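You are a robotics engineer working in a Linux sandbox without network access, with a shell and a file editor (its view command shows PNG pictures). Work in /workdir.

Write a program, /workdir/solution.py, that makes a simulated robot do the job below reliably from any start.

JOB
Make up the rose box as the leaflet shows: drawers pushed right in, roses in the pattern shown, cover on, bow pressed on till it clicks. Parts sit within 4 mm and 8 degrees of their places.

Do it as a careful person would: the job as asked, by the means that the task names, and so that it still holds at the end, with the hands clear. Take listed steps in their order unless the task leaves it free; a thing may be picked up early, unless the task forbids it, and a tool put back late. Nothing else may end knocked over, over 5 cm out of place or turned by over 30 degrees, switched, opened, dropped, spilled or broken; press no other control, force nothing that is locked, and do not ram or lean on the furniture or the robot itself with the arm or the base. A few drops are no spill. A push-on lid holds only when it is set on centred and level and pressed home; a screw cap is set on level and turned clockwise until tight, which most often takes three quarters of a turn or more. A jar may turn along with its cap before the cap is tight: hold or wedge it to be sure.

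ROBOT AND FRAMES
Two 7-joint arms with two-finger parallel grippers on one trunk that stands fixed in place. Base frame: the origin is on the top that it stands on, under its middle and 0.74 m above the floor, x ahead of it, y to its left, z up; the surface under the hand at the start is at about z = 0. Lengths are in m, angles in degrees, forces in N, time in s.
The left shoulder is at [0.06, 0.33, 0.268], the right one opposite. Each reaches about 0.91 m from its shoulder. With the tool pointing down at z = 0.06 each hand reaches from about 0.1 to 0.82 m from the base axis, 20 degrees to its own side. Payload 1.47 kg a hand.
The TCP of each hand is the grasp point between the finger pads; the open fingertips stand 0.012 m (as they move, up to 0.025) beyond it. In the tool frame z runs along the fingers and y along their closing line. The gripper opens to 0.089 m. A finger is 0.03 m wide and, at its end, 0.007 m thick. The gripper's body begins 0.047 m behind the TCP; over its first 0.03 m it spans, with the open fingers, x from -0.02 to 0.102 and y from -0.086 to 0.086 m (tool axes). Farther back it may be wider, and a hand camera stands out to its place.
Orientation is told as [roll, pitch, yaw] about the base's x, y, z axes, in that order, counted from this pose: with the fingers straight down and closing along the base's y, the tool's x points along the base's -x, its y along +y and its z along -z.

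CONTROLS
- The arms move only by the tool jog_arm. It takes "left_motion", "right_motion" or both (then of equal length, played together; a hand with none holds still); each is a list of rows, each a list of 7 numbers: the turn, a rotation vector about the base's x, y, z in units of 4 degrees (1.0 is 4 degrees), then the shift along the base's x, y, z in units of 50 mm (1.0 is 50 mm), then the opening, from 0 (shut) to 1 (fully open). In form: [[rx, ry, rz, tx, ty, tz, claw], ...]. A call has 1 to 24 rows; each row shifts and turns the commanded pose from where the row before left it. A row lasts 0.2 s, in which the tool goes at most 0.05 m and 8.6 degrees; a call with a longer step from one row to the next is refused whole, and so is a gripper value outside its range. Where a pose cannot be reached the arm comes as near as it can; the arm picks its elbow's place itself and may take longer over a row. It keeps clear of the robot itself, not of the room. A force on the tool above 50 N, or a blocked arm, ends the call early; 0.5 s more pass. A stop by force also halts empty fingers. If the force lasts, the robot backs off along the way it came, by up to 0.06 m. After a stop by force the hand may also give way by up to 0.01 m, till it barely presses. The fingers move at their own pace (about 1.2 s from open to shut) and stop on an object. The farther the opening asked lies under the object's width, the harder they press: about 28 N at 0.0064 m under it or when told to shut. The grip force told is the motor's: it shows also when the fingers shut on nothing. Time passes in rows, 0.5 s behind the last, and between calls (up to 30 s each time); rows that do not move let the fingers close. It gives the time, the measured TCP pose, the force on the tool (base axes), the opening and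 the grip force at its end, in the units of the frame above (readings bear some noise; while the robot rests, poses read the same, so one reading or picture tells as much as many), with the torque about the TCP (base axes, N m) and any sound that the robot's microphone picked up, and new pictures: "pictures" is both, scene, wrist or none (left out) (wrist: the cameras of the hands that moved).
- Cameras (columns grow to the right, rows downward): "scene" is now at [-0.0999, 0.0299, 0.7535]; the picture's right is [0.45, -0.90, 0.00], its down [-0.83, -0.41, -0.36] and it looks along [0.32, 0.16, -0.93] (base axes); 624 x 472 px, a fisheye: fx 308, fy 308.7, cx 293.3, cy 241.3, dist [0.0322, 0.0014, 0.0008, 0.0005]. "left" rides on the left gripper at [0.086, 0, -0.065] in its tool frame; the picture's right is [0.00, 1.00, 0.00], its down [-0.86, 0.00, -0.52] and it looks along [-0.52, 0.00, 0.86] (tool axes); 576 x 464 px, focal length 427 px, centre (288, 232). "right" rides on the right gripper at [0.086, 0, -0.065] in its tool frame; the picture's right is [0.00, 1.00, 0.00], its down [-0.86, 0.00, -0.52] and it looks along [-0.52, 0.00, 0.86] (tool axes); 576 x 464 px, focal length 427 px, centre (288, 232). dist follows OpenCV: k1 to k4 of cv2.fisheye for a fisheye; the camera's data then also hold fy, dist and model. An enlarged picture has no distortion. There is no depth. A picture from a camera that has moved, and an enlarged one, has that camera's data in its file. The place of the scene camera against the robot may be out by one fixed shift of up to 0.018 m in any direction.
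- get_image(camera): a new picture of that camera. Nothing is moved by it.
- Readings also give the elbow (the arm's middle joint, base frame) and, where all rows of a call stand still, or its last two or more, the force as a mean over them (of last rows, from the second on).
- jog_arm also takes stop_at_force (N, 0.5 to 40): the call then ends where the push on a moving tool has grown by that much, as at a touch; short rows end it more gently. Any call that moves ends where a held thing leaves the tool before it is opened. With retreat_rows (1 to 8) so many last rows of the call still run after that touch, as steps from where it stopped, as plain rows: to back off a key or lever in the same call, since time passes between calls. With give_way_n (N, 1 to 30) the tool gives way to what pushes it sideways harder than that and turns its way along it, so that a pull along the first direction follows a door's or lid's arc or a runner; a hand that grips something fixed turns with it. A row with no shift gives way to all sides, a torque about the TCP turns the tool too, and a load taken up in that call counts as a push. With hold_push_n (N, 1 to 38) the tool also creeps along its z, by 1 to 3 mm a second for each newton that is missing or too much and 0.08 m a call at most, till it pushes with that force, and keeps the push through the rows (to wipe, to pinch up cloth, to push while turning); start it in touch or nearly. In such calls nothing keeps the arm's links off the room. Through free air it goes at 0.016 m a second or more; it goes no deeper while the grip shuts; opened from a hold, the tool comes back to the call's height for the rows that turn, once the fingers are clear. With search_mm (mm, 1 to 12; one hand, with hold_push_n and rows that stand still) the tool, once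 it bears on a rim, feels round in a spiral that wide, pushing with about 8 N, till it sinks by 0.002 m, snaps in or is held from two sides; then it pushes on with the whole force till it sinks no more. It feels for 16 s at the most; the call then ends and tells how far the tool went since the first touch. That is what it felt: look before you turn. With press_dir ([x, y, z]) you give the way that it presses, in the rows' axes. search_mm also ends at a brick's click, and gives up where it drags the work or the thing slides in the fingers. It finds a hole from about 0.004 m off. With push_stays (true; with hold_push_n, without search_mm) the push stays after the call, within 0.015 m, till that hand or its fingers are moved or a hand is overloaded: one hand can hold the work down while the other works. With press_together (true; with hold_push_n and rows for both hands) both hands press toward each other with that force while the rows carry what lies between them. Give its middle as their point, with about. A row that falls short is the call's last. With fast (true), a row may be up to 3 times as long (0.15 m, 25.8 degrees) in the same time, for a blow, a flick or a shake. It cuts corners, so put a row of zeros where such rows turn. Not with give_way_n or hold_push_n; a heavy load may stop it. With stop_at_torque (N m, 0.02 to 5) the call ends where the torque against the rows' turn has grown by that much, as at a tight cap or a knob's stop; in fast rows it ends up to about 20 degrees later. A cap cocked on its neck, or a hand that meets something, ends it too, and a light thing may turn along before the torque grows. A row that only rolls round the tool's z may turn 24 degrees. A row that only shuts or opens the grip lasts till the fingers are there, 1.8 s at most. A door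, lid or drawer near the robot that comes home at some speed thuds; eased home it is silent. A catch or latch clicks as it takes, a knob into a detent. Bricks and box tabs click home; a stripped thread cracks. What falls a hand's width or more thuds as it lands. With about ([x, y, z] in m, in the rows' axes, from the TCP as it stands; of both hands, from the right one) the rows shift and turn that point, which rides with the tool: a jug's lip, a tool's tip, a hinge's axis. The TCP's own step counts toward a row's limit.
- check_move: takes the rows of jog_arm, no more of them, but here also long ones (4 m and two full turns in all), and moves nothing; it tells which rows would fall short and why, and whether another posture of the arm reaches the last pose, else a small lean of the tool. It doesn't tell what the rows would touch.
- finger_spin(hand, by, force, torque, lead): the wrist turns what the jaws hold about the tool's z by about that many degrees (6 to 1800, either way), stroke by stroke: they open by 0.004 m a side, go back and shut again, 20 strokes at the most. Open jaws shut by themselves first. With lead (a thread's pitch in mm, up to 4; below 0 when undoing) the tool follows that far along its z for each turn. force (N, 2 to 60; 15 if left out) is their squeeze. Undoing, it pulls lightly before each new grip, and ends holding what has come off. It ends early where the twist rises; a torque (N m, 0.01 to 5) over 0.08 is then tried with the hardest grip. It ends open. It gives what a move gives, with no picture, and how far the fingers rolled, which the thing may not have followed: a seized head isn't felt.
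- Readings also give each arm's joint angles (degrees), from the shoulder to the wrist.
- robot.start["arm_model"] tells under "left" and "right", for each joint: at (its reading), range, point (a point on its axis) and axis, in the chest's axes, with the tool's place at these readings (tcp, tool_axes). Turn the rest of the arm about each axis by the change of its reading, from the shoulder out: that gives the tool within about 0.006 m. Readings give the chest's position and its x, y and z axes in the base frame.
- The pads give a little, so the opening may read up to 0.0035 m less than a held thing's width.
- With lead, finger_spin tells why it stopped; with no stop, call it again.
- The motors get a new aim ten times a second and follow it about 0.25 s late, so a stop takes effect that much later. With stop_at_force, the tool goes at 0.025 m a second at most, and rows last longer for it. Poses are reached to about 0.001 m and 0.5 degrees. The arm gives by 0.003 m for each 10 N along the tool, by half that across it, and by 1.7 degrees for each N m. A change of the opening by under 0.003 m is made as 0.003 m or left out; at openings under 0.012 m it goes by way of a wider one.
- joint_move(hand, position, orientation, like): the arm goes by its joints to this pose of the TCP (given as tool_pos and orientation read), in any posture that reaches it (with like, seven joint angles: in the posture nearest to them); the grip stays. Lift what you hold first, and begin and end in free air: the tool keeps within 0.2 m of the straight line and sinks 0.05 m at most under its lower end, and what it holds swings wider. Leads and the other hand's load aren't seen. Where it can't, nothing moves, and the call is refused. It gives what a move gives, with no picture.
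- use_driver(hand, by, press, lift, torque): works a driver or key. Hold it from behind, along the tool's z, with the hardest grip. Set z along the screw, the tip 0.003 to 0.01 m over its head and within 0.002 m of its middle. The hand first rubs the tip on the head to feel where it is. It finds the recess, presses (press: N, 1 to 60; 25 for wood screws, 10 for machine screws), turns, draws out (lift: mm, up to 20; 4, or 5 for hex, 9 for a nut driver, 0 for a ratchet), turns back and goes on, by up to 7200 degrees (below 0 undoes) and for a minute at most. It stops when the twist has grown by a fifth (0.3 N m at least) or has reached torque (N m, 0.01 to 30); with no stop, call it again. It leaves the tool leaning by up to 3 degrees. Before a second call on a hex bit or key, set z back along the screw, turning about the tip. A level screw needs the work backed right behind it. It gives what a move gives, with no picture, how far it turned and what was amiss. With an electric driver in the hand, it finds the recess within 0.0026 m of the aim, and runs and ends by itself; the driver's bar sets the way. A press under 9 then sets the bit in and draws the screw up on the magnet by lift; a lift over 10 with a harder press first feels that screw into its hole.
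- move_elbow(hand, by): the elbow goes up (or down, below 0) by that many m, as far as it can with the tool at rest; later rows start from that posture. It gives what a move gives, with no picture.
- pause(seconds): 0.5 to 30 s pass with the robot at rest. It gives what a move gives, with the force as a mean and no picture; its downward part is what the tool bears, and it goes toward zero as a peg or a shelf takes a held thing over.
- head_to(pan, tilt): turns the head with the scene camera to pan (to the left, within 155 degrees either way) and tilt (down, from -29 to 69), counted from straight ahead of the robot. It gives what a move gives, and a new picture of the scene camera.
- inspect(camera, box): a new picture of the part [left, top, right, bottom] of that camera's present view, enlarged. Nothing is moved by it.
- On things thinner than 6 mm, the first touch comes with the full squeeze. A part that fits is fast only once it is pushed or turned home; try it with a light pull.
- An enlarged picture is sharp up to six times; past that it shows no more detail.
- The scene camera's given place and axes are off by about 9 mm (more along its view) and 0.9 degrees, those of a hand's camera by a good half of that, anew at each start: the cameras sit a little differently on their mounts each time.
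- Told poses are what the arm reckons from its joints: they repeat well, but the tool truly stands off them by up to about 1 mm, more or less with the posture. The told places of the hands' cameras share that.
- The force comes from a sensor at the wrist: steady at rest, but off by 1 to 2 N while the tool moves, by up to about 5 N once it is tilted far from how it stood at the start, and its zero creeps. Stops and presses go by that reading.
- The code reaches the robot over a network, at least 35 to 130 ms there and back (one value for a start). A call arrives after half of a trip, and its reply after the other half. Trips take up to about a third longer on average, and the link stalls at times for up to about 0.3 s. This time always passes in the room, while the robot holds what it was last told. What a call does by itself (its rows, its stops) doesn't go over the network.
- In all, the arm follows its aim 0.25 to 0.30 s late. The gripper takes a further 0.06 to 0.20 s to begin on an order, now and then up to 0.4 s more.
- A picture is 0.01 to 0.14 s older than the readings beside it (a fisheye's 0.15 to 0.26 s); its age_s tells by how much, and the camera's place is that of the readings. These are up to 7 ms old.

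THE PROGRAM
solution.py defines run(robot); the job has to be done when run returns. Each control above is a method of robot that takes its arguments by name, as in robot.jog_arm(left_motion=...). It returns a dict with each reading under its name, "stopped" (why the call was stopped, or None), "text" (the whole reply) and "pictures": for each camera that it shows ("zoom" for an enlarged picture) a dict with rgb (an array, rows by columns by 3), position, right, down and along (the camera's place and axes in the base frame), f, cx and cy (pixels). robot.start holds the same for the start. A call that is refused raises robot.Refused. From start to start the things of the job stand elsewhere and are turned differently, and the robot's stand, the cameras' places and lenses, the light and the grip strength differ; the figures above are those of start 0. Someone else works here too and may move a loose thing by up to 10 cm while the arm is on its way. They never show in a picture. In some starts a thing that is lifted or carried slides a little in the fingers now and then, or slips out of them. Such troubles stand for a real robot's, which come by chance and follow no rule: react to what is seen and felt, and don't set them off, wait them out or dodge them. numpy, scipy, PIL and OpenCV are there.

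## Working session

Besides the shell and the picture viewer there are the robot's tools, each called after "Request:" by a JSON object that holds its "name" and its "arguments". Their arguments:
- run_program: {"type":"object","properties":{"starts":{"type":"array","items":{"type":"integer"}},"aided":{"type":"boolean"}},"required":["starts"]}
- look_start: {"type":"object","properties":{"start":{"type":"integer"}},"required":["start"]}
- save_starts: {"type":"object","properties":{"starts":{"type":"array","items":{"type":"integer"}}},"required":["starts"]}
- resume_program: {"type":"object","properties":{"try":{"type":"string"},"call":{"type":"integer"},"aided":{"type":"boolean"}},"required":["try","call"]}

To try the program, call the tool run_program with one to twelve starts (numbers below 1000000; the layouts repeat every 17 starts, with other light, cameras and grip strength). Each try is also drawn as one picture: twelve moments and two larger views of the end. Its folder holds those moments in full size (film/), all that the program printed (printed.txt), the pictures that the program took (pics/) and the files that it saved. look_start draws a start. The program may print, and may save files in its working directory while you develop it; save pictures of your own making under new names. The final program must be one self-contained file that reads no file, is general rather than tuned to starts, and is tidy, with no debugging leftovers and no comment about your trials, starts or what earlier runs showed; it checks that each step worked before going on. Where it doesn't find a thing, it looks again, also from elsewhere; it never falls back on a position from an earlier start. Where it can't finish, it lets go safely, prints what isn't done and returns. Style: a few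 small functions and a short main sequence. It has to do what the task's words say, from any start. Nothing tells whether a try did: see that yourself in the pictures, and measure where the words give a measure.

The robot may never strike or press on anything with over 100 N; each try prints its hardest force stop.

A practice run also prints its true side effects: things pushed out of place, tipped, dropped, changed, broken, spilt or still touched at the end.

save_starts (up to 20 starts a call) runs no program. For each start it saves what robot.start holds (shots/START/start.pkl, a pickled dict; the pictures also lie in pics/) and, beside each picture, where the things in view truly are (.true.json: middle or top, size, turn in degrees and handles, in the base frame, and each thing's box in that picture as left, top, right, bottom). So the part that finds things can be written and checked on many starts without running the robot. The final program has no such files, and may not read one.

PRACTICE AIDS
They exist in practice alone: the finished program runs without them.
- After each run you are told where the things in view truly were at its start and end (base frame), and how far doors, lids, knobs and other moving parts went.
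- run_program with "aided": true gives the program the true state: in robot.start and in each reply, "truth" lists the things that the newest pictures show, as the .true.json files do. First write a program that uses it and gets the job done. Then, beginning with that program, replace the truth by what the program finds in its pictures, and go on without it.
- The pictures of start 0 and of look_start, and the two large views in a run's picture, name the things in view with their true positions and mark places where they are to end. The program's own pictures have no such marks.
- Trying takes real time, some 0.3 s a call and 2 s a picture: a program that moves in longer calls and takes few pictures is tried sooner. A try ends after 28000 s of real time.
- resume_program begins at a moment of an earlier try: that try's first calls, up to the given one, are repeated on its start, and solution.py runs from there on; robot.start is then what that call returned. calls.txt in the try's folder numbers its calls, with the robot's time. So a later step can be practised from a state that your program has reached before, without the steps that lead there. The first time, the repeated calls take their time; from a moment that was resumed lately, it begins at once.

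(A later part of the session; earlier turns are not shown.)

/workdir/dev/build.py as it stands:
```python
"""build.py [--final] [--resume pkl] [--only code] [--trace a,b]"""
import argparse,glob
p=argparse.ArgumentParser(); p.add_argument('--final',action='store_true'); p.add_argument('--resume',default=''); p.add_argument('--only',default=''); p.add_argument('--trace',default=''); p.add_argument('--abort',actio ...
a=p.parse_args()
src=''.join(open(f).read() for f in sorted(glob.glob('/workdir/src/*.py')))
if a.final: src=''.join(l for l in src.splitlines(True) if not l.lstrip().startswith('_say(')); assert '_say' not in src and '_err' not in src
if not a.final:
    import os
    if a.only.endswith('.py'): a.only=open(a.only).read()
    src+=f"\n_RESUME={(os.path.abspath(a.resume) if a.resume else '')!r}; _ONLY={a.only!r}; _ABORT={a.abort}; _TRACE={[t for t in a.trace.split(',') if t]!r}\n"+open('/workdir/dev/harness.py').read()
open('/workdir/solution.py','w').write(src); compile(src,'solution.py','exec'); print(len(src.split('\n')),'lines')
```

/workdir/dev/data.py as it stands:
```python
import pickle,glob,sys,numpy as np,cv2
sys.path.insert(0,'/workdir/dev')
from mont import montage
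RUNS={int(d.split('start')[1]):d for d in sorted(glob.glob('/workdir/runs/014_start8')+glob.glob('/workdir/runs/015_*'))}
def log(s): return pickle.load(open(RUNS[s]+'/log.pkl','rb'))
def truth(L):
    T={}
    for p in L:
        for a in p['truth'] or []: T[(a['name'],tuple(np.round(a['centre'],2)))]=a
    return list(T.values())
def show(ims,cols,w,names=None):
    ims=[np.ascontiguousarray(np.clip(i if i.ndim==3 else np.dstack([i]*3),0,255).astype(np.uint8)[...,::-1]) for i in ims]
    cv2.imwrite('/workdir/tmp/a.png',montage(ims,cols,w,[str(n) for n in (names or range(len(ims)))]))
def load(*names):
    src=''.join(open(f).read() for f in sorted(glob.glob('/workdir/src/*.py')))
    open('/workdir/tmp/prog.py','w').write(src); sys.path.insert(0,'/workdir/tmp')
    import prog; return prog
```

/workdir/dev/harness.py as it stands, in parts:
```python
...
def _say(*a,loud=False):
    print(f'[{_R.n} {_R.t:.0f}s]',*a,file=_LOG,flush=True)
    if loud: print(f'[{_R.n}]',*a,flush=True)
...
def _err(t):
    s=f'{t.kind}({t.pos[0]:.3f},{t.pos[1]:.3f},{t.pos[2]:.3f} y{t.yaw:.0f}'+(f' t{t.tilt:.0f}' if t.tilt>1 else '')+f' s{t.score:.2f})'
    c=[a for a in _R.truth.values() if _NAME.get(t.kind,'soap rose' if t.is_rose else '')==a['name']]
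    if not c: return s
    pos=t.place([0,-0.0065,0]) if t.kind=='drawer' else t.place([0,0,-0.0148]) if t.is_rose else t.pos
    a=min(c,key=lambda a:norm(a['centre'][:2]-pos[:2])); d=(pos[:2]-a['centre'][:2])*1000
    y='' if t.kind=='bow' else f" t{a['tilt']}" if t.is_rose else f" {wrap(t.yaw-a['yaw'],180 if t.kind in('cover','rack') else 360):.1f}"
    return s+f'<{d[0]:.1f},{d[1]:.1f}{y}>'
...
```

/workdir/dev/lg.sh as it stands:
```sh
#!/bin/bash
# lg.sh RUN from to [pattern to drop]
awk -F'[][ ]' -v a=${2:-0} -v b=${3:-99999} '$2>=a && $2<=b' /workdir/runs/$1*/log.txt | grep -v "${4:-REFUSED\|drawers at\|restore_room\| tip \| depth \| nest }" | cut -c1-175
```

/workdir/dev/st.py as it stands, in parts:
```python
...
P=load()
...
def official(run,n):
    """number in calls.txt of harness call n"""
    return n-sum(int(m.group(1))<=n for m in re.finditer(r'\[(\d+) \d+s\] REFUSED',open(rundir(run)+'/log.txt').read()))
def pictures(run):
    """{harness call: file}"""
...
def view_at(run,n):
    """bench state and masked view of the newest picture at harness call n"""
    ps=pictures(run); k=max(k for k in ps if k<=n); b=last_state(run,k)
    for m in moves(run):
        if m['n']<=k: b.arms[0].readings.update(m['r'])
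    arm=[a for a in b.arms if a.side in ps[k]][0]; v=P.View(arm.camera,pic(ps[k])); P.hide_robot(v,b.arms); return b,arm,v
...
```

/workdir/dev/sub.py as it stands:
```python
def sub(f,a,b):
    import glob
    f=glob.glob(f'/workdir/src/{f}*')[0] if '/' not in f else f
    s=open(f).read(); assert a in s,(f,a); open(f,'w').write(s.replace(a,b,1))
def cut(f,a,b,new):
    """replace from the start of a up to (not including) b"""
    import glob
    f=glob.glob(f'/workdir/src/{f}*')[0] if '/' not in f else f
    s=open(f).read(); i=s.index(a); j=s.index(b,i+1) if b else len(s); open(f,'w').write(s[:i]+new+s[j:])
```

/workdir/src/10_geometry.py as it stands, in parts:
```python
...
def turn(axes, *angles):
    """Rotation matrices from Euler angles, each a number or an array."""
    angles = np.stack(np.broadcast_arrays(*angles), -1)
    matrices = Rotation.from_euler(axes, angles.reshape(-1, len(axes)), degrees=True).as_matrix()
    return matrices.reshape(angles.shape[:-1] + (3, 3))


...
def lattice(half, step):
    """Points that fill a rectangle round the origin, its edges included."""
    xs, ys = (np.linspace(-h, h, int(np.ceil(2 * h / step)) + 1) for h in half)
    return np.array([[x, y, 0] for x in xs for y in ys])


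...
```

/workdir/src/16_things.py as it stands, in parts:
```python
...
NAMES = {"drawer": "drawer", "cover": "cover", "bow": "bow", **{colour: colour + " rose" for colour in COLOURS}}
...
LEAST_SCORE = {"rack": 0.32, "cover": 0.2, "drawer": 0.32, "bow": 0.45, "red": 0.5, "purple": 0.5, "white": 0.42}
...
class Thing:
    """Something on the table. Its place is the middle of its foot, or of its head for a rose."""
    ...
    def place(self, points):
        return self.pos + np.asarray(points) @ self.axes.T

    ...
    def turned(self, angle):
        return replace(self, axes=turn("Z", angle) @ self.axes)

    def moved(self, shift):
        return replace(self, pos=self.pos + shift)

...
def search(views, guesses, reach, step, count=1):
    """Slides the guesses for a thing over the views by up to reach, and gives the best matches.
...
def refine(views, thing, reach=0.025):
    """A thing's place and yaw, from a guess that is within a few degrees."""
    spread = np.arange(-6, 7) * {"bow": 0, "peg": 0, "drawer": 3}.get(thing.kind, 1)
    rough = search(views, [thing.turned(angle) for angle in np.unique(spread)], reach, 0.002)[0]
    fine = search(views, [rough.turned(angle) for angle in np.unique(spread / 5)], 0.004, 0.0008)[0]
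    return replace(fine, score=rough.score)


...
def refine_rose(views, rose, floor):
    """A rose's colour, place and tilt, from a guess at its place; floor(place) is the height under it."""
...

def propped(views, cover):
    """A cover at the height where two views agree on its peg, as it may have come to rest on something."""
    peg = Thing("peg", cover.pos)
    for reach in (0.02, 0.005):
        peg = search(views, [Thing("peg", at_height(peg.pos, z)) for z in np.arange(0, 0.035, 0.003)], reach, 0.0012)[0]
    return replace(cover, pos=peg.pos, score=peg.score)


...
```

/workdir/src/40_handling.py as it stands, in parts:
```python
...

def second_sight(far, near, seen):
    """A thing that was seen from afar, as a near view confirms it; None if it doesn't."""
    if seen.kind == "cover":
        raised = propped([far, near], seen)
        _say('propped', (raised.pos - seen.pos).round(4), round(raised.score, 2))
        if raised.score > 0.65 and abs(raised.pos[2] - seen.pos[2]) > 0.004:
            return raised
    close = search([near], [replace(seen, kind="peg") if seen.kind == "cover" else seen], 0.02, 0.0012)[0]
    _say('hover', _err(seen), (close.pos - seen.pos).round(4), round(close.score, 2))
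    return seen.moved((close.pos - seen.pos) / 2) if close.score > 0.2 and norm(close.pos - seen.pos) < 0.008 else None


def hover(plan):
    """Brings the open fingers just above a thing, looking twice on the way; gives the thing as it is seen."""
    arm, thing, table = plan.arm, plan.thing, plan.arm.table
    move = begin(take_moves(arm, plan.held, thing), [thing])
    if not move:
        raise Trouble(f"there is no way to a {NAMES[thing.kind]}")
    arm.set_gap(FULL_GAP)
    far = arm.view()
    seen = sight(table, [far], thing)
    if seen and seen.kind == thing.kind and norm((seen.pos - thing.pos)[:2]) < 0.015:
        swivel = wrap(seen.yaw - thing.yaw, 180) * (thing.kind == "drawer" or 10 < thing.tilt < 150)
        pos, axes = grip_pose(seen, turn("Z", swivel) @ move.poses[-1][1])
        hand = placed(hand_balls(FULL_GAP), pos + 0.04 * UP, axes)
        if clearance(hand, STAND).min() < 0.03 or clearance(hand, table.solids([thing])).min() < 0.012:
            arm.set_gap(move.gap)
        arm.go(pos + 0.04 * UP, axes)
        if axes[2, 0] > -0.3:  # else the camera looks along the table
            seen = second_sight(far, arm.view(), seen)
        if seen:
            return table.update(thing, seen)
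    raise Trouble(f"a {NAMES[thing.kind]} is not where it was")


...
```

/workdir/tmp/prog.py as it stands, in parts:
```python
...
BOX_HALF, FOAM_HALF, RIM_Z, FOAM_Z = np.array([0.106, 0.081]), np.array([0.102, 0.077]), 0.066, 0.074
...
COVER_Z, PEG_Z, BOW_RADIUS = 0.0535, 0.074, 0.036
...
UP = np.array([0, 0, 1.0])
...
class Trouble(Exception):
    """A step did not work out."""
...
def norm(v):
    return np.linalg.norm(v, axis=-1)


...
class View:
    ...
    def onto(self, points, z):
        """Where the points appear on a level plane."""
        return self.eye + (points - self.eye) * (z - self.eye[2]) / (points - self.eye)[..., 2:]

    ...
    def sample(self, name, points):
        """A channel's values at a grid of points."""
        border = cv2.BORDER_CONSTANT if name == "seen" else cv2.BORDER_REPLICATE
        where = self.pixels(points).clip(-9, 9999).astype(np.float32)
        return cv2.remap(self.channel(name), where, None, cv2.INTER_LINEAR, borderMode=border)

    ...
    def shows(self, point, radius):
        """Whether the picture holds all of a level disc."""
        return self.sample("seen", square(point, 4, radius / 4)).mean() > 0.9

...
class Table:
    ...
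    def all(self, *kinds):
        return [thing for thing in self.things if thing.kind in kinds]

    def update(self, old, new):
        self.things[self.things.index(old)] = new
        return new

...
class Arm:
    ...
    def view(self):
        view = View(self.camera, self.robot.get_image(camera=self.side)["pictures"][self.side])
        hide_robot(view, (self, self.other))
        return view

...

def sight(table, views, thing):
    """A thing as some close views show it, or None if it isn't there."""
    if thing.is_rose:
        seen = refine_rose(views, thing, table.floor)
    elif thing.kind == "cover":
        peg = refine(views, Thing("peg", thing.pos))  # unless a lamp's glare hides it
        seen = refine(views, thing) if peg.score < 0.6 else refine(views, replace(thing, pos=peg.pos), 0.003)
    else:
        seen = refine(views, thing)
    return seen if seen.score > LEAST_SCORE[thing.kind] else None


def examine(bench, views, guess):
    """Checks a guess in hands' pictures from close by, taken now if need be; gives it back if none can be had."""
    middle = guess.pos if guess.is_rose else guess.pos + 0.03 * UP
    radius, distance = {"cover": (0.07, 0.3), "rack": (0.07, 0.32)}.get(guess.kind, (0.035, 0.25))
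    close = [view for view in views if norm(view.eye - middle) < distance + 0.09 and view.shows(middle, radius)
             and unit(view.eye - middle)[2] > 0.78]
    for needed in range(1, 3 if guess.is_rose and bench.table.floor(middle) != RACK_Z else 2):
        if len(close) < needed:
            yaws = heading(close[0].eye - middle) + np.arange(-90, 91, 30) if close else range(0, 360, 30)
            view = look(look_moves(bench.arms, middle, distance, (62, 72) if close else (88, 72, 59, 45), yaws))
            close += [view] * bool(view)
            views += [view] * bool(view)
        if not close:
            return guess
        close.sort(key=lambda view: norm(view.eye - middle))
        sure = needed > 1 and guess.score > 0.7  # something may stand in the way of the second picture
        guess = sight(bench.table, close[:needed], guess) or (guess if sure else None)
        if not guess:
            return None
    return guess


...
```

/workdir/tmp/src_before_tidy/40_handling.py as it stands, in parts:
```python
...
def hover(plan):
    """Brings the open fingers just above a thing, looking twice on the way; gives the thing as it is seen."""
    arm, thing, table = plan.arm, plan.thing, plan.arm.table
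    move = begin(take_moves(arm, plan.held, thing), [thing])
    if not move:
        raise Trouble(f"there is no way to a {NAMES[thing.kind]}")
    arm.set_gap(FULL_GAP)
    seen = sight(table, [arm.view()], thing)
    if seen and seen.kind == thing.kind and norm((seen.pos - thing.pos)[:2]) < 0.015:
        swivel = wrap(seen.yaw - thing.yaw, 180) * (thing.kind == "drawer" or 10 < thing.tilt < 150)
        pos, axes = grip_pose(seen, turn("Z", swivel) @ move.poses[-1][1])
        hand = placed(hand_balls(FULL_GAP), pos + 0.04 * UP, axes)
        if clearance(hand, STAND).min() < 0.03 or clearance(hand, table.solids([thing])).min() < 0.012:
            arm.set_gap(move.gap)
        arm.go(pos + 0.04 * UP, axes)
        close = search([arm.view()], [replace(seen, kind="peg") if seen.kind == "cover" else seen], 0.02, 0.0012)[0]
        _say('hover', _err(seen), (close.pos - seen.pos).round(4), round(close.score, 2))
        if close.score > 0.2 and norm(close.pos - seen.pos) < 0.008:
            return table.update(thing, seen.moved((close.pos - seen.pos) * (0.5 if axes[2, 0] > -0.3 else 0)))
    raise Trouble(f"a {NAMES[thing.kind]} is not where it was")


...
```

```bash
cd /workdir/dev && grep -n "^def turn" -A8 ../src/10_geometry.py; grep -n "^def lattice" -A6 ../src/10_geometry.py; cat > e.py <<'E'
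from sub import *
cut('16','def propped(',None,'''def rim_scores(view, places, axes):
    """How well the rims of covers in some poses match a picture."""
    rim = lattice(BOX_HALF - 0.0011, 0.004)
    rim = rim[(abs(rim[:, :2]) > BOX_HALF - 0.002).any(1)] + COVER_Z * UP
    points = places[:, None] + rim @ axes.transpose(0, 2, 1)
    return (view.sample("rim", points) * view.sample("seen", points)).sum(1)


def propped(view, cover):
    """A cover whose peg shows where this one's does, but that rests on something with one side, as its rim shows."""
    ways, tilts, yaws = np.array(list(product(range(0, 360, 15), np.arange(3, 18, 1.5), range(-8, 9)))).T
    axes = turn("Z", ways) @ turn("Y", tilts) @ turn("Z", yaws - ways) @ cover.axes
    top = cover.place([0, 0, PEG_Z])
    rises = abs(axes[:, 2, :2]) @ BOX_HALF + PEG_Z * axes[:, 2, 2] - top[2]
    places = top + rises[:, None] * (view.eye - top) / (view.eye - top)[2] - PEG_Z * axes[..., 2]
    best = rim_scores(view, places, axes).argmax()
    return search([view], [replace(cover, pos=places[best], axes=axes[best])], 0.002, 0.002)[0]


def cover_twist(view, cover, hinge):
    """By how much a held cover has turned about its peg, by its rim, which may also hang low or tip about a hinge."""
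    yaws, nods, sags = np.array(list(product(np.arange(-40, 40.1, 0.5), range(-4, 5, 2), np.arange(-2, 8) * 0.0015))).T
    axes = Rotation.from_rotvec(nods[:, None] * hinge, degrees=True).as_matrix() @ turn("Z", yaws) @ cover.axes
    scores = rim_scores(view, cover.pos + (COVER_Z - sags[:, None]) * UP - COVER_Z * axes[..., 2], axes)
    return yaws[(scores - 0.6 * abs(yaws).clip(0, 4) - 0.08 * abs(yaws) - 0.3 * abs(nods) - 80 * abs(sags)).argmax()]
''')
E
python3 e.py && python3 build.py --abort && cat > h1.py <<'E'
from st import *
import time,re
P._say=lambda *a,**k:None
def test(run,n):
    ps=pictures(run); ks=sorted(ps)
    k2=max(k for k in ks if k<=n); k1=max(k for k in ks if k<k2)
    b,arm,far=view_at(run,k1); c=b.table.all('cover')[0]
    peg=P.refine([far],P.Thing('peg',c.pos)); seen=P.refine([far],P.replace(c,pos=peg.pos),0.003)
    t=time.time(); r=P.propped(far,P.replace(seen,pos=peg.pos))
    print(run,n,f'peg {peg.score:.2f} level {seen.score:.2f} tipped {r.score:.2f} tilt {r.tilt:.1f}',r.place([0,0,P.PEG_Z]).round(4),round(time.time()-t,2))
for d in sorted(glob.glob('/workdir/runs/04[7-9]_*')):
    run=d.split('/')[-1]
    for m in re.finditer(r'\[(\d+) \d+s\] hover cover',open(d+'/log.txt').read()):
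        try: test(run,int(m.group(1)))
        except Exception as e: print(run,repr(e)[:60])
E
timeout 500 python3 h1.py
```

```text
25:def turn(axes, *angles):
26-    """Rotation matrices from Euler angles, each a number or an array."""
27-    angles = np.stack(np.broadcast_arrays(*angles), -1)
28-    matrices = Rotation.from_euler(axes, angles.reshape(-1, len(axes)), degrees=True).as_matrix()
29-    return matrices.reshape(angles.shape[:-1] + (3, 3))
30-
31-
32:def turning(direction, other):
33-    """The least turn that takes one direction to another."""
34-    return Rotation.align_vectors(other, direction)[0].as_matrix()
35-
36-
37-def tool_axes(yaw, lean=0.0):
38-    """Fingers down, camera opposite to yaw; a positive lean moves the hand's body toward yaw."""
39-    return turn("ZY", yaw, lean) @ np.diag([-1.0, 1, -1])
40-
42:def lattice(half, step):
43-    """Points that fill a rectangle round the origin, its edges included."""
44-    xs, ys = (np.linspace(-h, h, int(np.ceil(2 * h / step)) + 1) for h in half)
45-    return np.array([[x, y, 0] for x in xs for y in ys])
46-
47-
48-def forward(side, joints):
2435 lines
047_start110 60 peg 0.84 level 0.39 tipped 0.17 tilt 3.0 [0.2462 0.1021 0.0783] 0.11
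047_start68 68 peg 0.86 level 0.45 tipped 0.32 tilt 3.0 [ 0.3031 -0.2951  0.0782] 0.09
047_start68 467 peg 0.83 level 0.46 tipped 0.27 tilt 3.0 [ 0.1086 -0.5509  0.0782] 0.06
047_start72 554 peg 0.79 level 0.59 tipped 0.28 tilt 3.0 [ 0.3079 -0.0984  0.0792] 0.06
047_start74 472 peg 0.85 level 0.37 tipped 0.11 tilt 16.5 [ 0.3069 -0.3012  0.0944] 0.07
047_start75 75 peg 0.86 level 0.29 tipped 0.10 tilt 3.0 [0.2275 0.1123 0.0803] 0.07
047_start75 380 peg 0.80 level 0.67 tipped 0.40 tilt 3.0 [0.5883 0.0877 0.0783] 0.06
047_start77 379 peg 0.82 level 0.44 tipped 0.29 tilt 3.0 [ 0.3357 -0.3015  0.0782] 0.07
047_start78 62 peg 0.82 level 0.40 tipped 0.25 tilt 3.0 [ 0.2717 -0.2545  0.0784] 0.07
047_start78 435 peg 0.82 level 0.38 tipped 0.14 tilt 3.0 [ 0.1157 -0.5472  0.0785] 0.06
047_start82 430 peg 0.82 level 0.41 tipped 0.11 tilt 7.5 [ 0.3274 -0.3152  0.084 ] 0.07
047_start84 371 peg 0.83 level 0.45 tipped 0.14 tilt 9.0 [ 0.3243 -0.3135  0.0898] 0.07
047_start91 513 peg 0.84 level 0.40 tipped 0.11 tilt 3.0 [ 0.2911 -0.3065  0.0785] 0.07
048_start107 452 peg 0.82 level 0.40 tipped 0.14 tilt 9.0 [0.2651 0.0866 0.0897] 0.07
048_start108 453 peg 0.85 level 0.40 tipped 0.11 tilt 3.0 [ 0.2916 -0.3058  0.0786] 0.07
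048_start109 56 peg 0.82 level 0.35 tipped 0.21 tilt 3.0 [0.2274 0.1081 0.0791] 0.06
048_start109 368 peg 0.84 level 0.38 tipped 0.12 tilt 3.0 [0.1705 0.0709 0.0785] 0.06
048_start116 414 peg 0.83 level 0.42 tipped 0.15 tilt 7.5 [ 0.3362 -0.3176  0.0875] 0.06
048_start127 64 peg 0.88 level 0.47 tipped 0.19 tilt 3.0 [0.2401 0.1076 0.0798] 0.06
048_start127 430 peg 0.79 level 0.35 tipped 0.08 tilt 15.0 [ 0.1726 -0.1529  0.1059] 0.06
048_start127 466 peg 0.85 level 0.32 tipped 0.10 tilt 3.0 [ 0.1415 -0.1353  0.0782] 0.07
048_start127 484 peg 0.82 level 0.63 tipped 0.26 tilt 3.0 [0.3685 0.1142 0.0781] 0.07
048_start144 63 peg 0.91 level 0.51 tipped 0.21 tilt 3.0 [0.2387 0.1005 0.0784] 0.06
048_start144 382 peg 0.83 level 0.46 tipped 0.18 tilt 3.0 [ 0.1468 -0.5106  0.0786] 0.06
048_start161 62 peg 0.96 level 0.59 tipped 0.31 tilt 3.0 [0.2408 0.1007 0.0787] 0.07
048_start161 608 peg 0.86 level 0.41 tipped 0.10 tilt 3.0 [0.373  0.1148 0.0782] 0.06
048_start92 57 peg 0.84 level 0.29 tipped 0.18 tilt 3.0 [0.2282 0.1122 0.0796] 0.08
048_start92 364 peg 0.82 level 0.66 tipped 0.46 tilt 3.0 [0.5888 0.0871 0.0784] 0.08
049_start127 62 peg 0.91 level 0.54 tipped 0.28 tilt 3.0 [0.24   0.1055 0.079 ] 0.07
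049_start161 62 peg 0.95 level 0.59 tipped 0.33 tilt 3.0 [0.2392 0.1008 0.0786] 0.07
049_start161 111 peg 0.84 level 0.42 tipped 0.18 tilt 4.5 [0.2534 0.0932 0.0815] 0.07
049_start161 156 peg 0.86 level 0.27 tipped 0.35 tilt 4.5 [0.2363 0.0871 0.081 ] 0.07
049_start161 198 peg 0.84 level 0.21 tipped 0.59 tilt 4.5 [0.2392 0.0864 0.0806] 0.06
049_start161 238 peg 0.97 level 0.29 tipped 0.58 tilt 4.5 [0.2383 0.0878 0.0807] 0.06
049_start161 280 peg 0.99 level 0.22 tipped 0.62 tilt 4.5 [0.2384 0.0867 0.0808] 0.07
049_start161 324 peg 0.98 level 0.44 tipped 0.60 tilt 3.0 [0.2384 0.0869 0.0786] 0.07
049_start161 368 peg 0.91 level 0.21 tipped 0.32 tilt 4.5 [0.236  0.0847 0.0807] 0.07
049_start161 408 peg 0.85 level 0.39 tipped 0.54 tilt 3.0 [0.2385 0.0866 0.0785] 0.08
049_start161 487 peg 0.86 level 0.22 tipped 0.48 tilt 4.5 [0.2364 0.0845 0.0807] 0.07
049_start161 527 peg 0.88 level 0.27 tipped 0.56 tilt 4.5 [0.2377 0.085  0.0807] 0.1
049_start82 411 peg 0.84 level 0.42 tipped 0.10 tilt 7.5 [ 0.3276 -0.3155  0.0841] 0.07
049_start92 55 peg 0.83 level 0.35 tipped 0.20 tilt 3.0 [0.2272 0.1085 0.079 ] 0.06
049_start92 361 peg 0.84 level 0.52 tipped 0.33 tilt 3.0 [0.5719 0.0507 0.0781] 0.06
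```

```bash
cd /workdir/dev && cat > e.py <<'E'
from sub import *
cut('40','def second_sight(','def hover(plan):','')
cut('40','    far = arm.view()','    if seen and seen.kind','    seen = sight(table, [arm.view()], thing)\n')
cut('40','        if axes[2, 0] > -0.3:  # else','    raise Trouble(f"a {NAMES[thing.kind]} is not where','''        if axes[2, 0] < -0.3:  # from here the camera looks along the table
            return table.update(thing, seen)
        close = search([arm.view()], [replace(seen, kind="peg") if seen.kind == "cover" else seen], 0.02, 0.0012)[0]
        _say('hover', _err(seen), (close.pos - seen.pos).round(4), round(close.score, 2))
        if close.score > 0.2 and norm(close.pos - seen.pos) < 0.008:
            return table.update(thing, seen.moved((close.pos - seen.pos) / 2))
''')
cut('30','def sight(table','def examine(','''def sight(table, views, thing):
    """A thing as some close views show it, or None if it isn't there."""
    if thing.is_rose:
        seen = refine_rose(views, thing, table.floor)
    else:
        seen = (refine_cover if thing.kind == "cover" else refine)(views, thing)
    return seen if seen.score > LEAST_SCORE[thing.kind] else None


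''')
sub('16','def cover_twist(','''def refine_cover(views, cover):
    """A cover's pose by its peg and its rim, from a guess at it."""
    peg = refine(views, replace(cover, kind="peg"))
    if peg.score < 0.6:  # a lamp's glare may hide it
        return refine(views, cover)
    cover = Thing("cover", views[0].onto(peg.place([0, 0, PEG_Z]), PEG_Z) - PEG_Z * UP).turned(cover.yaw)
    level = refine(views, cover, 0.003)
    tipped = propped(views[0], replace(level, pos=cover.pos))
    return tipped if tipped.score > max(level.score, 0.25) + 0.03 else level


def cover_twist(''')
E
python3 e.py && python3 build.py --abort && cat > h1.py <<'E'
from st import *
import time,re
P._say=lambda *a,**k:None
def test(run,n):
    ps=pictures(run); ks=sorted(ps)
    k2=max(k for k in ks if k<=n); k1=max(k for k in ks if k<k2)
    b,arm,far=view_at(run,k1); _,_,near=view_at(run,k2); c=b.table.all('cover')[0]
    s=P.sight(b.table,[far],c); s2=P.sight(b.table,[far],s)
    close=P.search([near],[P.replace(s,kind='peg')],0.02,0.0012)[0]
    print(run,n,f'{s.score:.2f} tilt {s.tilt:.1f}/{s2.tilt:.1f}',s.place([0,0,P.PEG_Z]).round(4),round(P.norm(s2.pos-s.pos),4),'close',round(P.norm(close.pos-s.pos),4))
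for d in sorted(glob.glob('/workdir/runs/049_*')):
    run=d.split('/')[-1]
    for m in re.finditer(r'\[(\d+) \d+s\] hover cover',open(d+'/log.txt').read()):
        test(run,int(m.group(1)))
E
timeout 500 python3 h1.py; cat ../src/60_room*
```

```text
2432 lines
049_start127 62 0.54 tilt 0.0/0.0 [0.2413 0.1031 0.074 ] 0.0 close 0.0005
049_start161 62 0.59 tilt 0.0/0.0 [0.2414 0.1029 0.074 ] 0.0 close 0.0005
049_start161 111 0.42 tilt 0.0/0.0 [0.2506 0.0926 0.074 ] 0.0 close 0.0002
049_start161 156 0.35 tilt 4.5/4.5 [0.2363 0.0871 0.081 ] 0.0001 close 0.0017
049_start161 198 0.59 tilt 4.5/4.5 [0.2392 0.0864 0.0806] 0.0001 close 0.0043
049_start161 238 0.58 tilt 4.5/4.5 [0.2383 0.0878 0.0807] 0.0 close 0.0023
049_start161 280 0.62 tilt 4.5/4.5 [0.2384 0.0867 0.0808] 0.0001 close 0.0022
049_start161 324 0.60 tilt 3.0/3.0 [0.2384 0.0869 0.0786] 0.0 close 0.0023
049_start161 368 0.32 tilt 4.5/4.5 [0.236  0.0847 0.0807] 0.0 close 0.003
049_start161 408 0.54 tilt 3.0/3.0 [0.2385 0.0866 0.0785] 0.0001 close 0.0061
049_start161 487 0.48 tilt 4.5/4.5 [0.2364 0.0845 0.0807] 0.0001 close 0.0018
049_start161 527 0.55 tilt 4.5/4.5 [0.2377 0.085  0.0807] 0.0001 close 0.0019
049_start82 411 0.42 tilt 0.0/0.0 [ 0.3227 -0.3176  0.074 ] 0.0 close 0.0012
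049_start92 55 0.35 tilt 0.0/0.0 [0.2256 0.1077 0.074 ] 0.0 close 0.0013
049_start92 361 0.52 tilt 0.0/0.0 [0.57   0.0487 0.074 ] 0.0 close 0.0013


# ---------------------------------------------------------------- room for the drawers

def lanes(box):
    """The room that the drawers need in front of the empty slots."""
    return [Thing("lane", box.place([SEATS[seat][1][0], -BOX_HALF[1] - 0.064, 0]), box.axes)
            for seat in box.open_seats(STAGES["drawers"])]


def drag_moves(arms, box, shift):
    """Moves that set open fingers on the foam, clear of the roses, and slide the box along the table."""
    top = box.place([0, 0, FOAM_Z + finger_reach(FULL_GAP)])
    roses = [solid for part in box.contents() if part.is_rose for solid in part.solids()]
    return [Move(arm, [(place, axes) for place in (top + 0.09 * UP, top, top + shift)])
            for arm, axes in product(arms, tool_axes(box.yaw + np.arange(0, 360, 30)))
            if clearance(placed(hand_balls(FULL_GAP), top, axes), roses).min() > 0.005]


def drag_box(table, arms, goal):
    """Slides the box to a place."""
    for _ in range(3):
        box = look_at_box(table, arms)
        shift = goal - box.pos
        move = norm(shift) > 0.008 and begin(drag_moves(arms, box, shift), [box])
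        if not move:
            return
        arm, (top, axes) = move.arm, move.poses[1]
        arm.set_gap(FULL_GAP)
        arm.go(top + 0.02 * UP, axes)
        if not arm.feel(top - 0.008 * UP) or arm.pos[2] > top[2] + 0.008:
            raise Trouble("the fingers miss the top of the box")
        arm.jog(rows=4, hold_push_n=10)
        arm.jog(arm.pos + shift * (1 + 0.004 / norm(shift)), step=0.006, hold_push_n=10)
        for thing in [box] + table.riders():
            table.update(thing, thing.moved(shift))
        arm.go(at_height(arm.pos, top[2] + 0.09))


def clearings(table):
    """Shifts of the box, each with a cost and with the loose things that are then in the way; the cheapest first."""
    box, shifts = table.box, lattice((0.18, 0.18), 0.015)
    front = placed(np.vstack([lane.balls() for lane in lanes(box)]), shifts, np.eye(3))
    body = placed(box.balls()[::2], shifts[:, None] * np.linspace(0.25, 1, 4)[:, None], np.eye(3))
    body, moved = body.reshape(len(shifts), -1, 4), norm(shifts) > 0.001
    costs = 12 * norm(shifts) + moved * (1 + 100 * (0.02 - clearance(body, STAND).min(1)).clip(0))
    loose = [thing for thing in table.things if thing.kind in NAMES and table.floor(thing.pos) != RACK_Z]
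    for balls, counts in ((front, True), (body, moved)):
        costs += np.where(counts & (table.free_room(balls, loose + [box]) < 0.002), np.inf, 0)
    blocks = np.zeros((len(shifts), len(loose)), bool)
    for i, thing in enumerate(loose):
        fingers = [Block(thing.place(GRIPS["drawer"].point), (0.05, 0.01, 0.03), thing.axes)] * (thing.kind == "drawer")
        near = clearance(box.balls(), thing.solids() + fingers).min()
        blocks[:, i] = moved & (clearance(body, thing.solids() + fingers).min(1) < min(0.015, near))
        blocks[:, i] |= (thing.kind != "drawer") & (clearance(front, thing.solids()).min(1) < 0.012)
        costs += blocks[:, i] * {"cover": 3.0, "drawer": 1.5, "bow": 1.5}.get(thing.kind, 2.0)
    for i in np.argsort(costs)[:np.isfinite(costs).sum()]:
        yield costs[i], shifts[i], [thing for thing, blocking in zip(loose, blocks[i]) if blocking]


def best_seat_move(arms, seat, ignore=()):
    """The best move to a seat, however its part lies in the hand."""
    moves = [replace(move, cost=cost) for (cost, held), arm in product(holds(Thing(SEATS[seat][0], MIDDLE)), arms)
             for move in seat_moves(arm, held, seat)]
    return best_move(moves, ignore)


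def drawer_cost(arm, shift, blockers):
    """What it costs an arm to fit the drawers once the box is shifted and some things are out of the way."""
    table, box = arm.table, arm.table.box
    drawers, moves = table.all("drawer"), []
    if norm(shift) > 0.001:
        moves.append(best_move(drag_moves([arm], box, shift), blockers + [box]))
    with table.supposing(box.moved(shift)):
        for seat in box.open_seats(STAGES["drawers"]):
            moves.append(all(moves) and best_seat_move([arm], seat, blockers + drawers))
    far = sum(norm((drawer.pos - SHOULDER[arm.side])[:2]) > 0.72 for drawer in drawers)
    return sum(move.cost - 1 for move in moves) + 4 * far if all(moves) else np.inf


def choose_room(bench):
    """The cheapest shift of the box for the drawers to go in, the things in the way, and the arm for the work."""
    best, tried = None, []
    bench.table.reserved = []
    for cost, shift, blockers in clearings(bench.table):
        if len(tried) > 30 or (best and best[0] < cost + 1):
            break
        if all(norm(shift - other) > 0.025 for other in tried):
            tried.append(shift)
            for arm in bench.free_arms:
                total = cost + drawer_cost(arm, shift, blockers)
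                best = (total, shift, blockers, arm) if total < (best[0] if best else np.inf) else best
    if not best:
        raise Trouble("there is no room for the drawers to go in")
    _say('room', round(best[0], 1), best[1].round(3), _fmt(best[2]), best[3].side, len(tried))
    return best[1:]


def clear_away(bench, thing, helper):
    """Sets a thing aside, or has the helping arm hold it up; tells if there was a way to."""
    lifting = not helper.held and good_plan(plans([helper], thing, [thing], put_moves))
    if not (lifting and thing.is_rose) and set_aside(bench, thing, onward=False):
        return True
    if lifting:
        take(lifting)
    return bool(lifting)


def make_room(bench):
    """Takes things out of the way and shifts the box, so that the drawers can go in."""
    table = bench.table
    (shift, blockers, worker), box = choose_room(bench), table.box
    table.box_place = box.pos if table.box_place is None else table.box_place
    table.reserved = [box.moved(share * shift) for share in (0, 0.5, 1)] + lanes(box.moved(shift))
    for _ in range(len(blockers) + 2):
        blockers = [thing for thing in table.all(*NAMES) if any(norm(thing.pos - old.pos) < 0.015 for old in blockers)]
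        blockers.sort(key=lambda thing: thing.kind not in ("drawer", "bow"))
        if blockers and not any(clear_away(bench, thing, worker.other) for thing in blockers):
            work_free(bench, blockers[0])
    if norm(shift) > 0.001:
        drag_box(table, [worker], box.pos + shift)


def work_free(bench, thing):
    """Slides the box away from a thing that can't be taken, or pushes the thing; all has to be looked at anew then."""
    table, box, arms = bench.table, bench.table.box, bench.free_arms
    table.reserved = []
    beside = lanes(box) and clearance(thing.balls(), box.solids()).min() < 0.05
    for shift in sorted(lattice((0.06, 0.06), 0.02), key=norm)[1:] if beside else ():
        with table.supposing(box.moved(shift)) as shifted:
            helps = table.free_room(shifted.balls(), [shifted]) > 0.002 and can_take(arms, thing, [thing])
        if helps:
            drag_box(table, arms, shifted.pos + 0.005 * unit(shift))
            break
    else:
        nudge(table, arms, thing)
    raise Trouble(f"a {NAMES[thing.kind]} had to be worked free")


def holes_in_reach(bench, box):
    """Whether roses can be brought to the empty corner holes of a box, even with all the others in."""
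    riders = bench.table.riders()
    for seat in box.open_seats((0, 3, 8, 11)):
        with bench.table.supposing(replace(box, filled=set(range(len(HOLES))) - {seat})):
            move = best_seat_move(bench.arms, seat, riders)
        if not move or move.cost > 7:
            return False
    return True


def restore_room(bench):
    """Slides the box back to where it stood, or as near to there as it can go with its holes in reach."""
    table, box = bench.table, bench.table.box
    back = (box.pos if table.box_place is None else table.box_place) - box.pos
    table.reserved, table.box_place = [], None
    if norm(back) < 0.025 and holes_in_reach(bench, box):
        return
    shifts = sorted(back + lattice((0.2, 0.2), 0.0125), key=lambda shift: norm(shift - back))
    shifts = islice((shift for shift in shifts if table.can_slide(box, shift)), 30)
    shift = next((shift for shift in shifts if holes_in_reach(bench, box.moved(shift))), np.zeros(3))
    _say('restore', back.round(3), shift.round(3))
    if norm(shift) > 0.01:
        table.reserved = [box.moved(share * shift) for share in (0.5, 1)]
        if not best_move(drag_moves(bench.free_arms, box, shift), [box]):
            empty_hands(bench)
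        drag_box(table, bench.free_arms, box.pos + shift)
        table.reserved = []
```

Request:
{"name": "run_program", "arguments": {"starts": [127,161], "aided": true}}

```text
start 127: the program ran to its end; ended at 793 s after 483 calls; force stops 0; side effects: none; picture: runs/050_start127/film.png
truly, at the start (base frame, m): rose box middle [0.278, 0.308, 0.037], turned 7.0 degrees; soap drawer middle [0.419, 0.111, 0.015], turned 175.0 degrees; soap drawer middle [0.498, 0.082, 0.015], turned -180.0 degrees; soap rose middle [0.493, 0.61, 0.031], turned 123.0 degrees; soap rose middle [0.422, 0.553, 0.038], turned -90.0 degrees; soap rose middle [0.422, 0.318, 0.016], turned 118.0 degrees; soap rose middle [0.364, 0.611, 0.038], turned -90.0 degrees; soap rose middle [0.364, 0.553, 0.038], turned -90.0 degrees; soap rose middle [0.364, 0.495, 0.038], turned -90.0 degrees; soap rose middle [0.281, 0.714, 0.031], turned 172.0 degrees; soap rose middle [0.306, 0.553, 0.038], turned -90.0 degrees; soap rose middle [0.306, 0.495, 0.038], turned -90.0 degrees; soap rose middle [0.133, 0.64, 0.031], turned -32.0 degrees; soap rose middle [0.248, 0.553, 0.038], turned -90.0 degrees; soap rose middle [0.12, 0.492, 0.031], turned -107.0 degrees; clear cover middle [0.242, 0.103, 0.037], turned -5.0 degrees
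truly, at the end (base frame, m): rose box middle [0.273, 0.312, 0.037], turned 6.0 degrees; soap drawer middle [0.326, 0.28, 0.019], turned 6.0 degrees; soap drawer middle [0.228, 0.271, 0.019], turned 6.0 degrees; soap rose middle [0.194, 0.355, 0.078], turned 83.0 degrees; soap rose middle [0.304, 0.265, 0.078], turned -73.0 degrees; soap rose middle [0.293, 0.364, 0.078], turned 93.0 degrees; soap rose middle [0.253, 0.26, 0.078], turned -85.0 degrees; soap rose middle [0.198, 0.305, 0.078], turned -146.0 degrees; soap rose middle [0.204, 0.256, 0.078], turned 108.0 degrees; soap rose middle [0.298, 0.314, 0.078], turned 132.0 degrees; soap rose middle [0.348, 0.319, 0.078], turned -129.0 degrees; soap rose middle [0.352, 0.27, 0.078], turned -84.0 degrees; soap rose middle [0.343, 0.369, 0.078], turned 38.0 degrees; soap rose middle [0.244, 0.359, 0.078], turned -145.0 degrees; soap rose middle [0.248, 0.309, 0.078], turned -131.0 degrees; clear cover middle [0.272, 0.312, 0.103], turned 6.0 degrees
Looking again: the cover does not go down.
The rose box is made up.
[483] END real 849s cpu 118s

start 161: the program ran to its end; ended at 962 s after 571 calls; force stops 0; side effects: none; picture: runs/050_start161/film.png
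truly, at the start (base frame, m): rose box middle [0.278, 0.308, 0.037], turned 7.0 degrees; soap drawer middle [0.419, 0.111, 0.015], turned 175.0 degrees; soap drawer middle [0.498, 0.082, 0.015], turned -180.0 degrees; soap rose middle [0.493, 0.61, 0.031], turned 123.0 degrees; soap rose middle [0.422, 0.553, 0.038], turned -90.0 degrees; soap rose middle [0.422, 0.318, 0.016], turned 118.0 degrees; soap rose middle [0.364, 0.611, 0.038], turned -90.0 degrees; soap rose middle [0.364, 0.553, 0.038], turned -90.0 degrees; soap rose middle [0.364, 0.495, 0.038], turned -90.0 degrees; soap rose middle [0.306, 0.553, 0.038], turned -90.0 degrees; clear cover middle [0.242, 0.103, 0.037], turned -5.0 degrees; dotted bow middle [0.467, 0.305, 0.015], turned 161.0 degrees; header card middle [0.468, -0.115, 0.069], turned -90.0 degrees; leaflet middle [0.65, 0.352, 0.133], turned -90.0 degrees; rose carrier middle [0.335, 0.553, 0.017], turned -90.0 degrees; rose tester bottle middle [0.361, -0.046, 0.037], turned -90.0 degrees
truly, at the end (base frame, m): rose box middle [0.272, 0.312, 0.037], turned 7.0 degrees; soap drawer middle [0.327, 0.281, 0.019], turned 7.0 degrees; soap drawer middle [0.227, 0.269, 0.019], turned 7.0 degrees; soap rose middle [0.192, 0.353, 0.078], turned 56.0 degrees; soap rose middle [0.303, 0.266, 0.078], turned -89.0 degrees; soap rose middle [0.292, 0.364, 0.078], turned 133.0 degrees; soap rose middle [0.253, 0.26, 0.078], turned -128.0 degrees; soap rose middle [0.198, 0.303, 0.078], turned -98.0 degrees; soap rose middle [0.203, 0.254, 0.078], turned -111.0 degrees; soap rose middle [0.297, 0.315, 0.078], turned 112.0 degrees; soap rose middle [0.347, 0.32, 0.078], turned -83.0 degrees; soap rose middle [0.353, 0.271, 0.078], turned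 -113.0 degrees; soap rose middle [0.341, 0.37, 0.078], turned 21.0 degrees; soap rose middle [0.242, 0.358, 0.078], turned -113.0 degrees; soap rose middle [0.248, 0.309, 0.078], turned -170.0 degrees; clear cover middle [0.271, 0.311, 0.103], turned 7.0 degrees
Looking again: there is no room to put the cover down.
Looking again: a rose does not go into its hole.
Looking again: the fingers met something above a red rose.
Looking again: the left hand has lost hold of the cover.
The rose box is made up.
[571] END real 1015s cpu 193s
```

```bash
cd /workdir/dev && bash lg.sh 050_start127 380 500 "REFUSED\|drawers at\|restore_room\| tip \| depth " | tail -40; echo; bash lg.sh 050_start161 40 140 | head -30; grep -n "TROUBLE" ../runs/050_start161/log.txt | cut -c1-160
```

```text
[380 636s] hover cover(0.150,-0.511,0.000 y89 s0.40)<0.2,0.7 -0.6> [-0.0014 -0.001   0.    ] 0.83
[389 652s] check_box 0.0021 0.43 0.43
[389 652s] cover in hand cover(0.330,0.284,0.198 y-172 s0.40)<1.5,-1.1 4.3> cover(0.330,0.284,0.198 y-175 s0.40)<1.5,-1.1 1.3> true [ 7.1 -0.2 54.5] t3 dyaw -1.3
[391 656s] nest (0.003, 0.014, 1) [0.0004 0.0002 0.0016]
[392 657s] nest (0.003, 0.002, 1) [-0.0008  0.0009  0.0073]
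[394 660s] nest (-0.004, 0.002, 1) [-0.0033 -0.0042  0.0063]
[396 662s] nest (-0.003, 0.003, 0) [-0.0052 -0.007   0.0116]
[398 665s] nest (-0.003, -0.005, 0) [-0.0048 -0.0064  0.0182]
[401 669s] cover top 0.1293
[405 674s] nest (0.003, 0.014, 1) [ 0.0002 -0.0003  0.0005]
[406 675s] nest (0.003, 0.002, 1) [ 0.0004  0.0001 -0.0004]
[407 676s] nest (-0.004, 0.002, 1) [-0.0002  0.0003  0.0001]
[408 678s] nest (-0.003, 0.003, 0) [0.0023 0.002  0.0061]
[410 680s] nest (-0.003, -0.005, 0) [0.001  0.0031 0.0148]
[413 684s] cover top 0.1303
[421 703s] TROUBLE the cover does not go down | put_cover:1986 < fit:2205 < fetch:2231
[438 727s] surveyed walls [0.71, 0.85, 2.0] missing {} real 754s
[438 727s] == fetch [14] real 754 cpu 115
[438 727s] plan cover(0.289,0.111,0.000 y3 s0.49)<0.1,-1.4 -0.2> left 14 2.3 180
[444 735s] hover cover(0.290,0.111,0.000 y3 s0.56)<0.9,-1.3 -0.2> [-0.0022  0.0009  0.    ] 0.83
[451 745s] check_box 0.0018 0.47 0.47
[451 745s] cover in hand cover(0.264,0.304,0.210 y2 s0.56)<0.5,-0.3 -3.1> cover(0.264,0.304,0.210 y4 s0.56)<0.5,-0.3 -1.1> true [-0.4  0.5 44.8] t0 dyaw 1.1
[453 749s] nest (0.003, 0.014, 1) [-0.0001 -0.0008 -0.0004]
[454 750s] nest (0.003, 0.002, 1) [0.0002 0.     0.0002]
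[455 752s] nest (-0.004, 0.002, 1) [-0.0002  0.0004 -0.0005]
[456 753s] nest (-0.003, 0.003, 0) [-0.0003 -0.0002  0.    ]
[457 754s] nest (-0.003, -0.005, 0) [0.0001 0.0003 0.005 ]
[460 759s] cover top 0.1205
[461 760s] == fetch [15] real 797 cpu 117
[461 760s] plan bow(0.470,0.302,0.000 y0 s0.72)<0.6,-0.1> left 15 2.2 180
[466 766s] hover bow(0.470,0.304,0.000 y0 s0.91)<1.1,1.9> [-0.0001 -0.0003  0.    ] 0.89
[473 776s] peg [0.0003 0.0001 0.    ] 1.0040626525878906 
[476 780s] bow [ 0.0006 -0.0001  0.0188] [0.2, 0.2, 1.2]
[477 784s]    text: the left tool went since the first touch: [-0.0009, 0.002, -0.018]
[477 784s]    text: heard: snap
[477 784s]    text: stopped in row 8 (left hand): it sank and bears again, or is held from two sides; the commanded pose is now the measured one
[477 784s] press 20 [0.2734 0.3131 0.1566] [-1.4, 0.6, 3.6]
[477 784s] bow [0.     0.0019 0.    ] [-1.4, 0.6, 3.6]
[483 793s] END real 849s cpu 118s

[58 96s] surveyed walls [0.71, 0.85, 2.0] missing {} real 79s
[58 96s] == make_room real 79 cpu 13
[58 96s] room 5.4 [0. 0. 0.] [cover(0.242,0.102,0.000 y-5 s0.52)<-0.3,-0.6 -0.2>] left 1
[58 96s] set aside cover(0.242,0.102,0.000 y-5 s0.52)<-0.3,-0.6 -0.2> right [ 0.17 -0.49  0.  ] 3.0 166
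[63 138s] hover cover(0.242,0.102,0.000 y-4 s0.40)<0.2,-0.8 0.6> [0.0002 0.001  0.    ] 0.83
[74 160s] TROUBLE there is no room to put the cover down | unload:1730 < set_aside:1716 < clear_away:2130 < <genexpr>:2146
[106 214s] surveyed walls [0.71, 0.85, 2.0] missing {} real 247s
[106 214s] == make_room real 247 cpu 92
[106 214s] room 2.3 [0. 0. 0.] [] left 1
[106 214s] == fetch [12 13] real 249 cpu 94
[106 214s] plan drawer(0.417,0.105,0.000 y175 s0.62)<-1.3,0.6 0.2> left 13 2.0 180
[112 226s] hover drawer(0.417,0.104,0.000 y176 s0.71)<-1.3,-0.5 0.8> [-0.0002  0.0001  0.    ] 0.53
[119 238s] check_box 0.0012 0.82 0.82
[129 257s] drawer out 0.0413 0.0014
[139 276s] drawer out -0.0011 0.001
[139 276s] == fetch [12] real 310 cpu 95
[139 276s] plan drawer(0.497,0.075,0.000 y-180 s0.62)<-0.8,-0.5 0.0> left 12 4.2 180
6:[74 160s] TROUBLE there is no room to put the cover down | unload:1730 < set_aside:1716 < clear_away:2130 < <genexpr>:2146
110:[409 687s] TROUBLE a rose does not go into its hole | plant_rose:1933 < fit:2205 < fetch:2231
122:[456 789s] TROUBLE the fingers met something above a red rose | take:1640 < fetch:2231 < complete:2255
138:[506 870s] TROUBLE the left hand has lost hold of the cover | call:916 < jog:934 < go:948 < take:1650
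```

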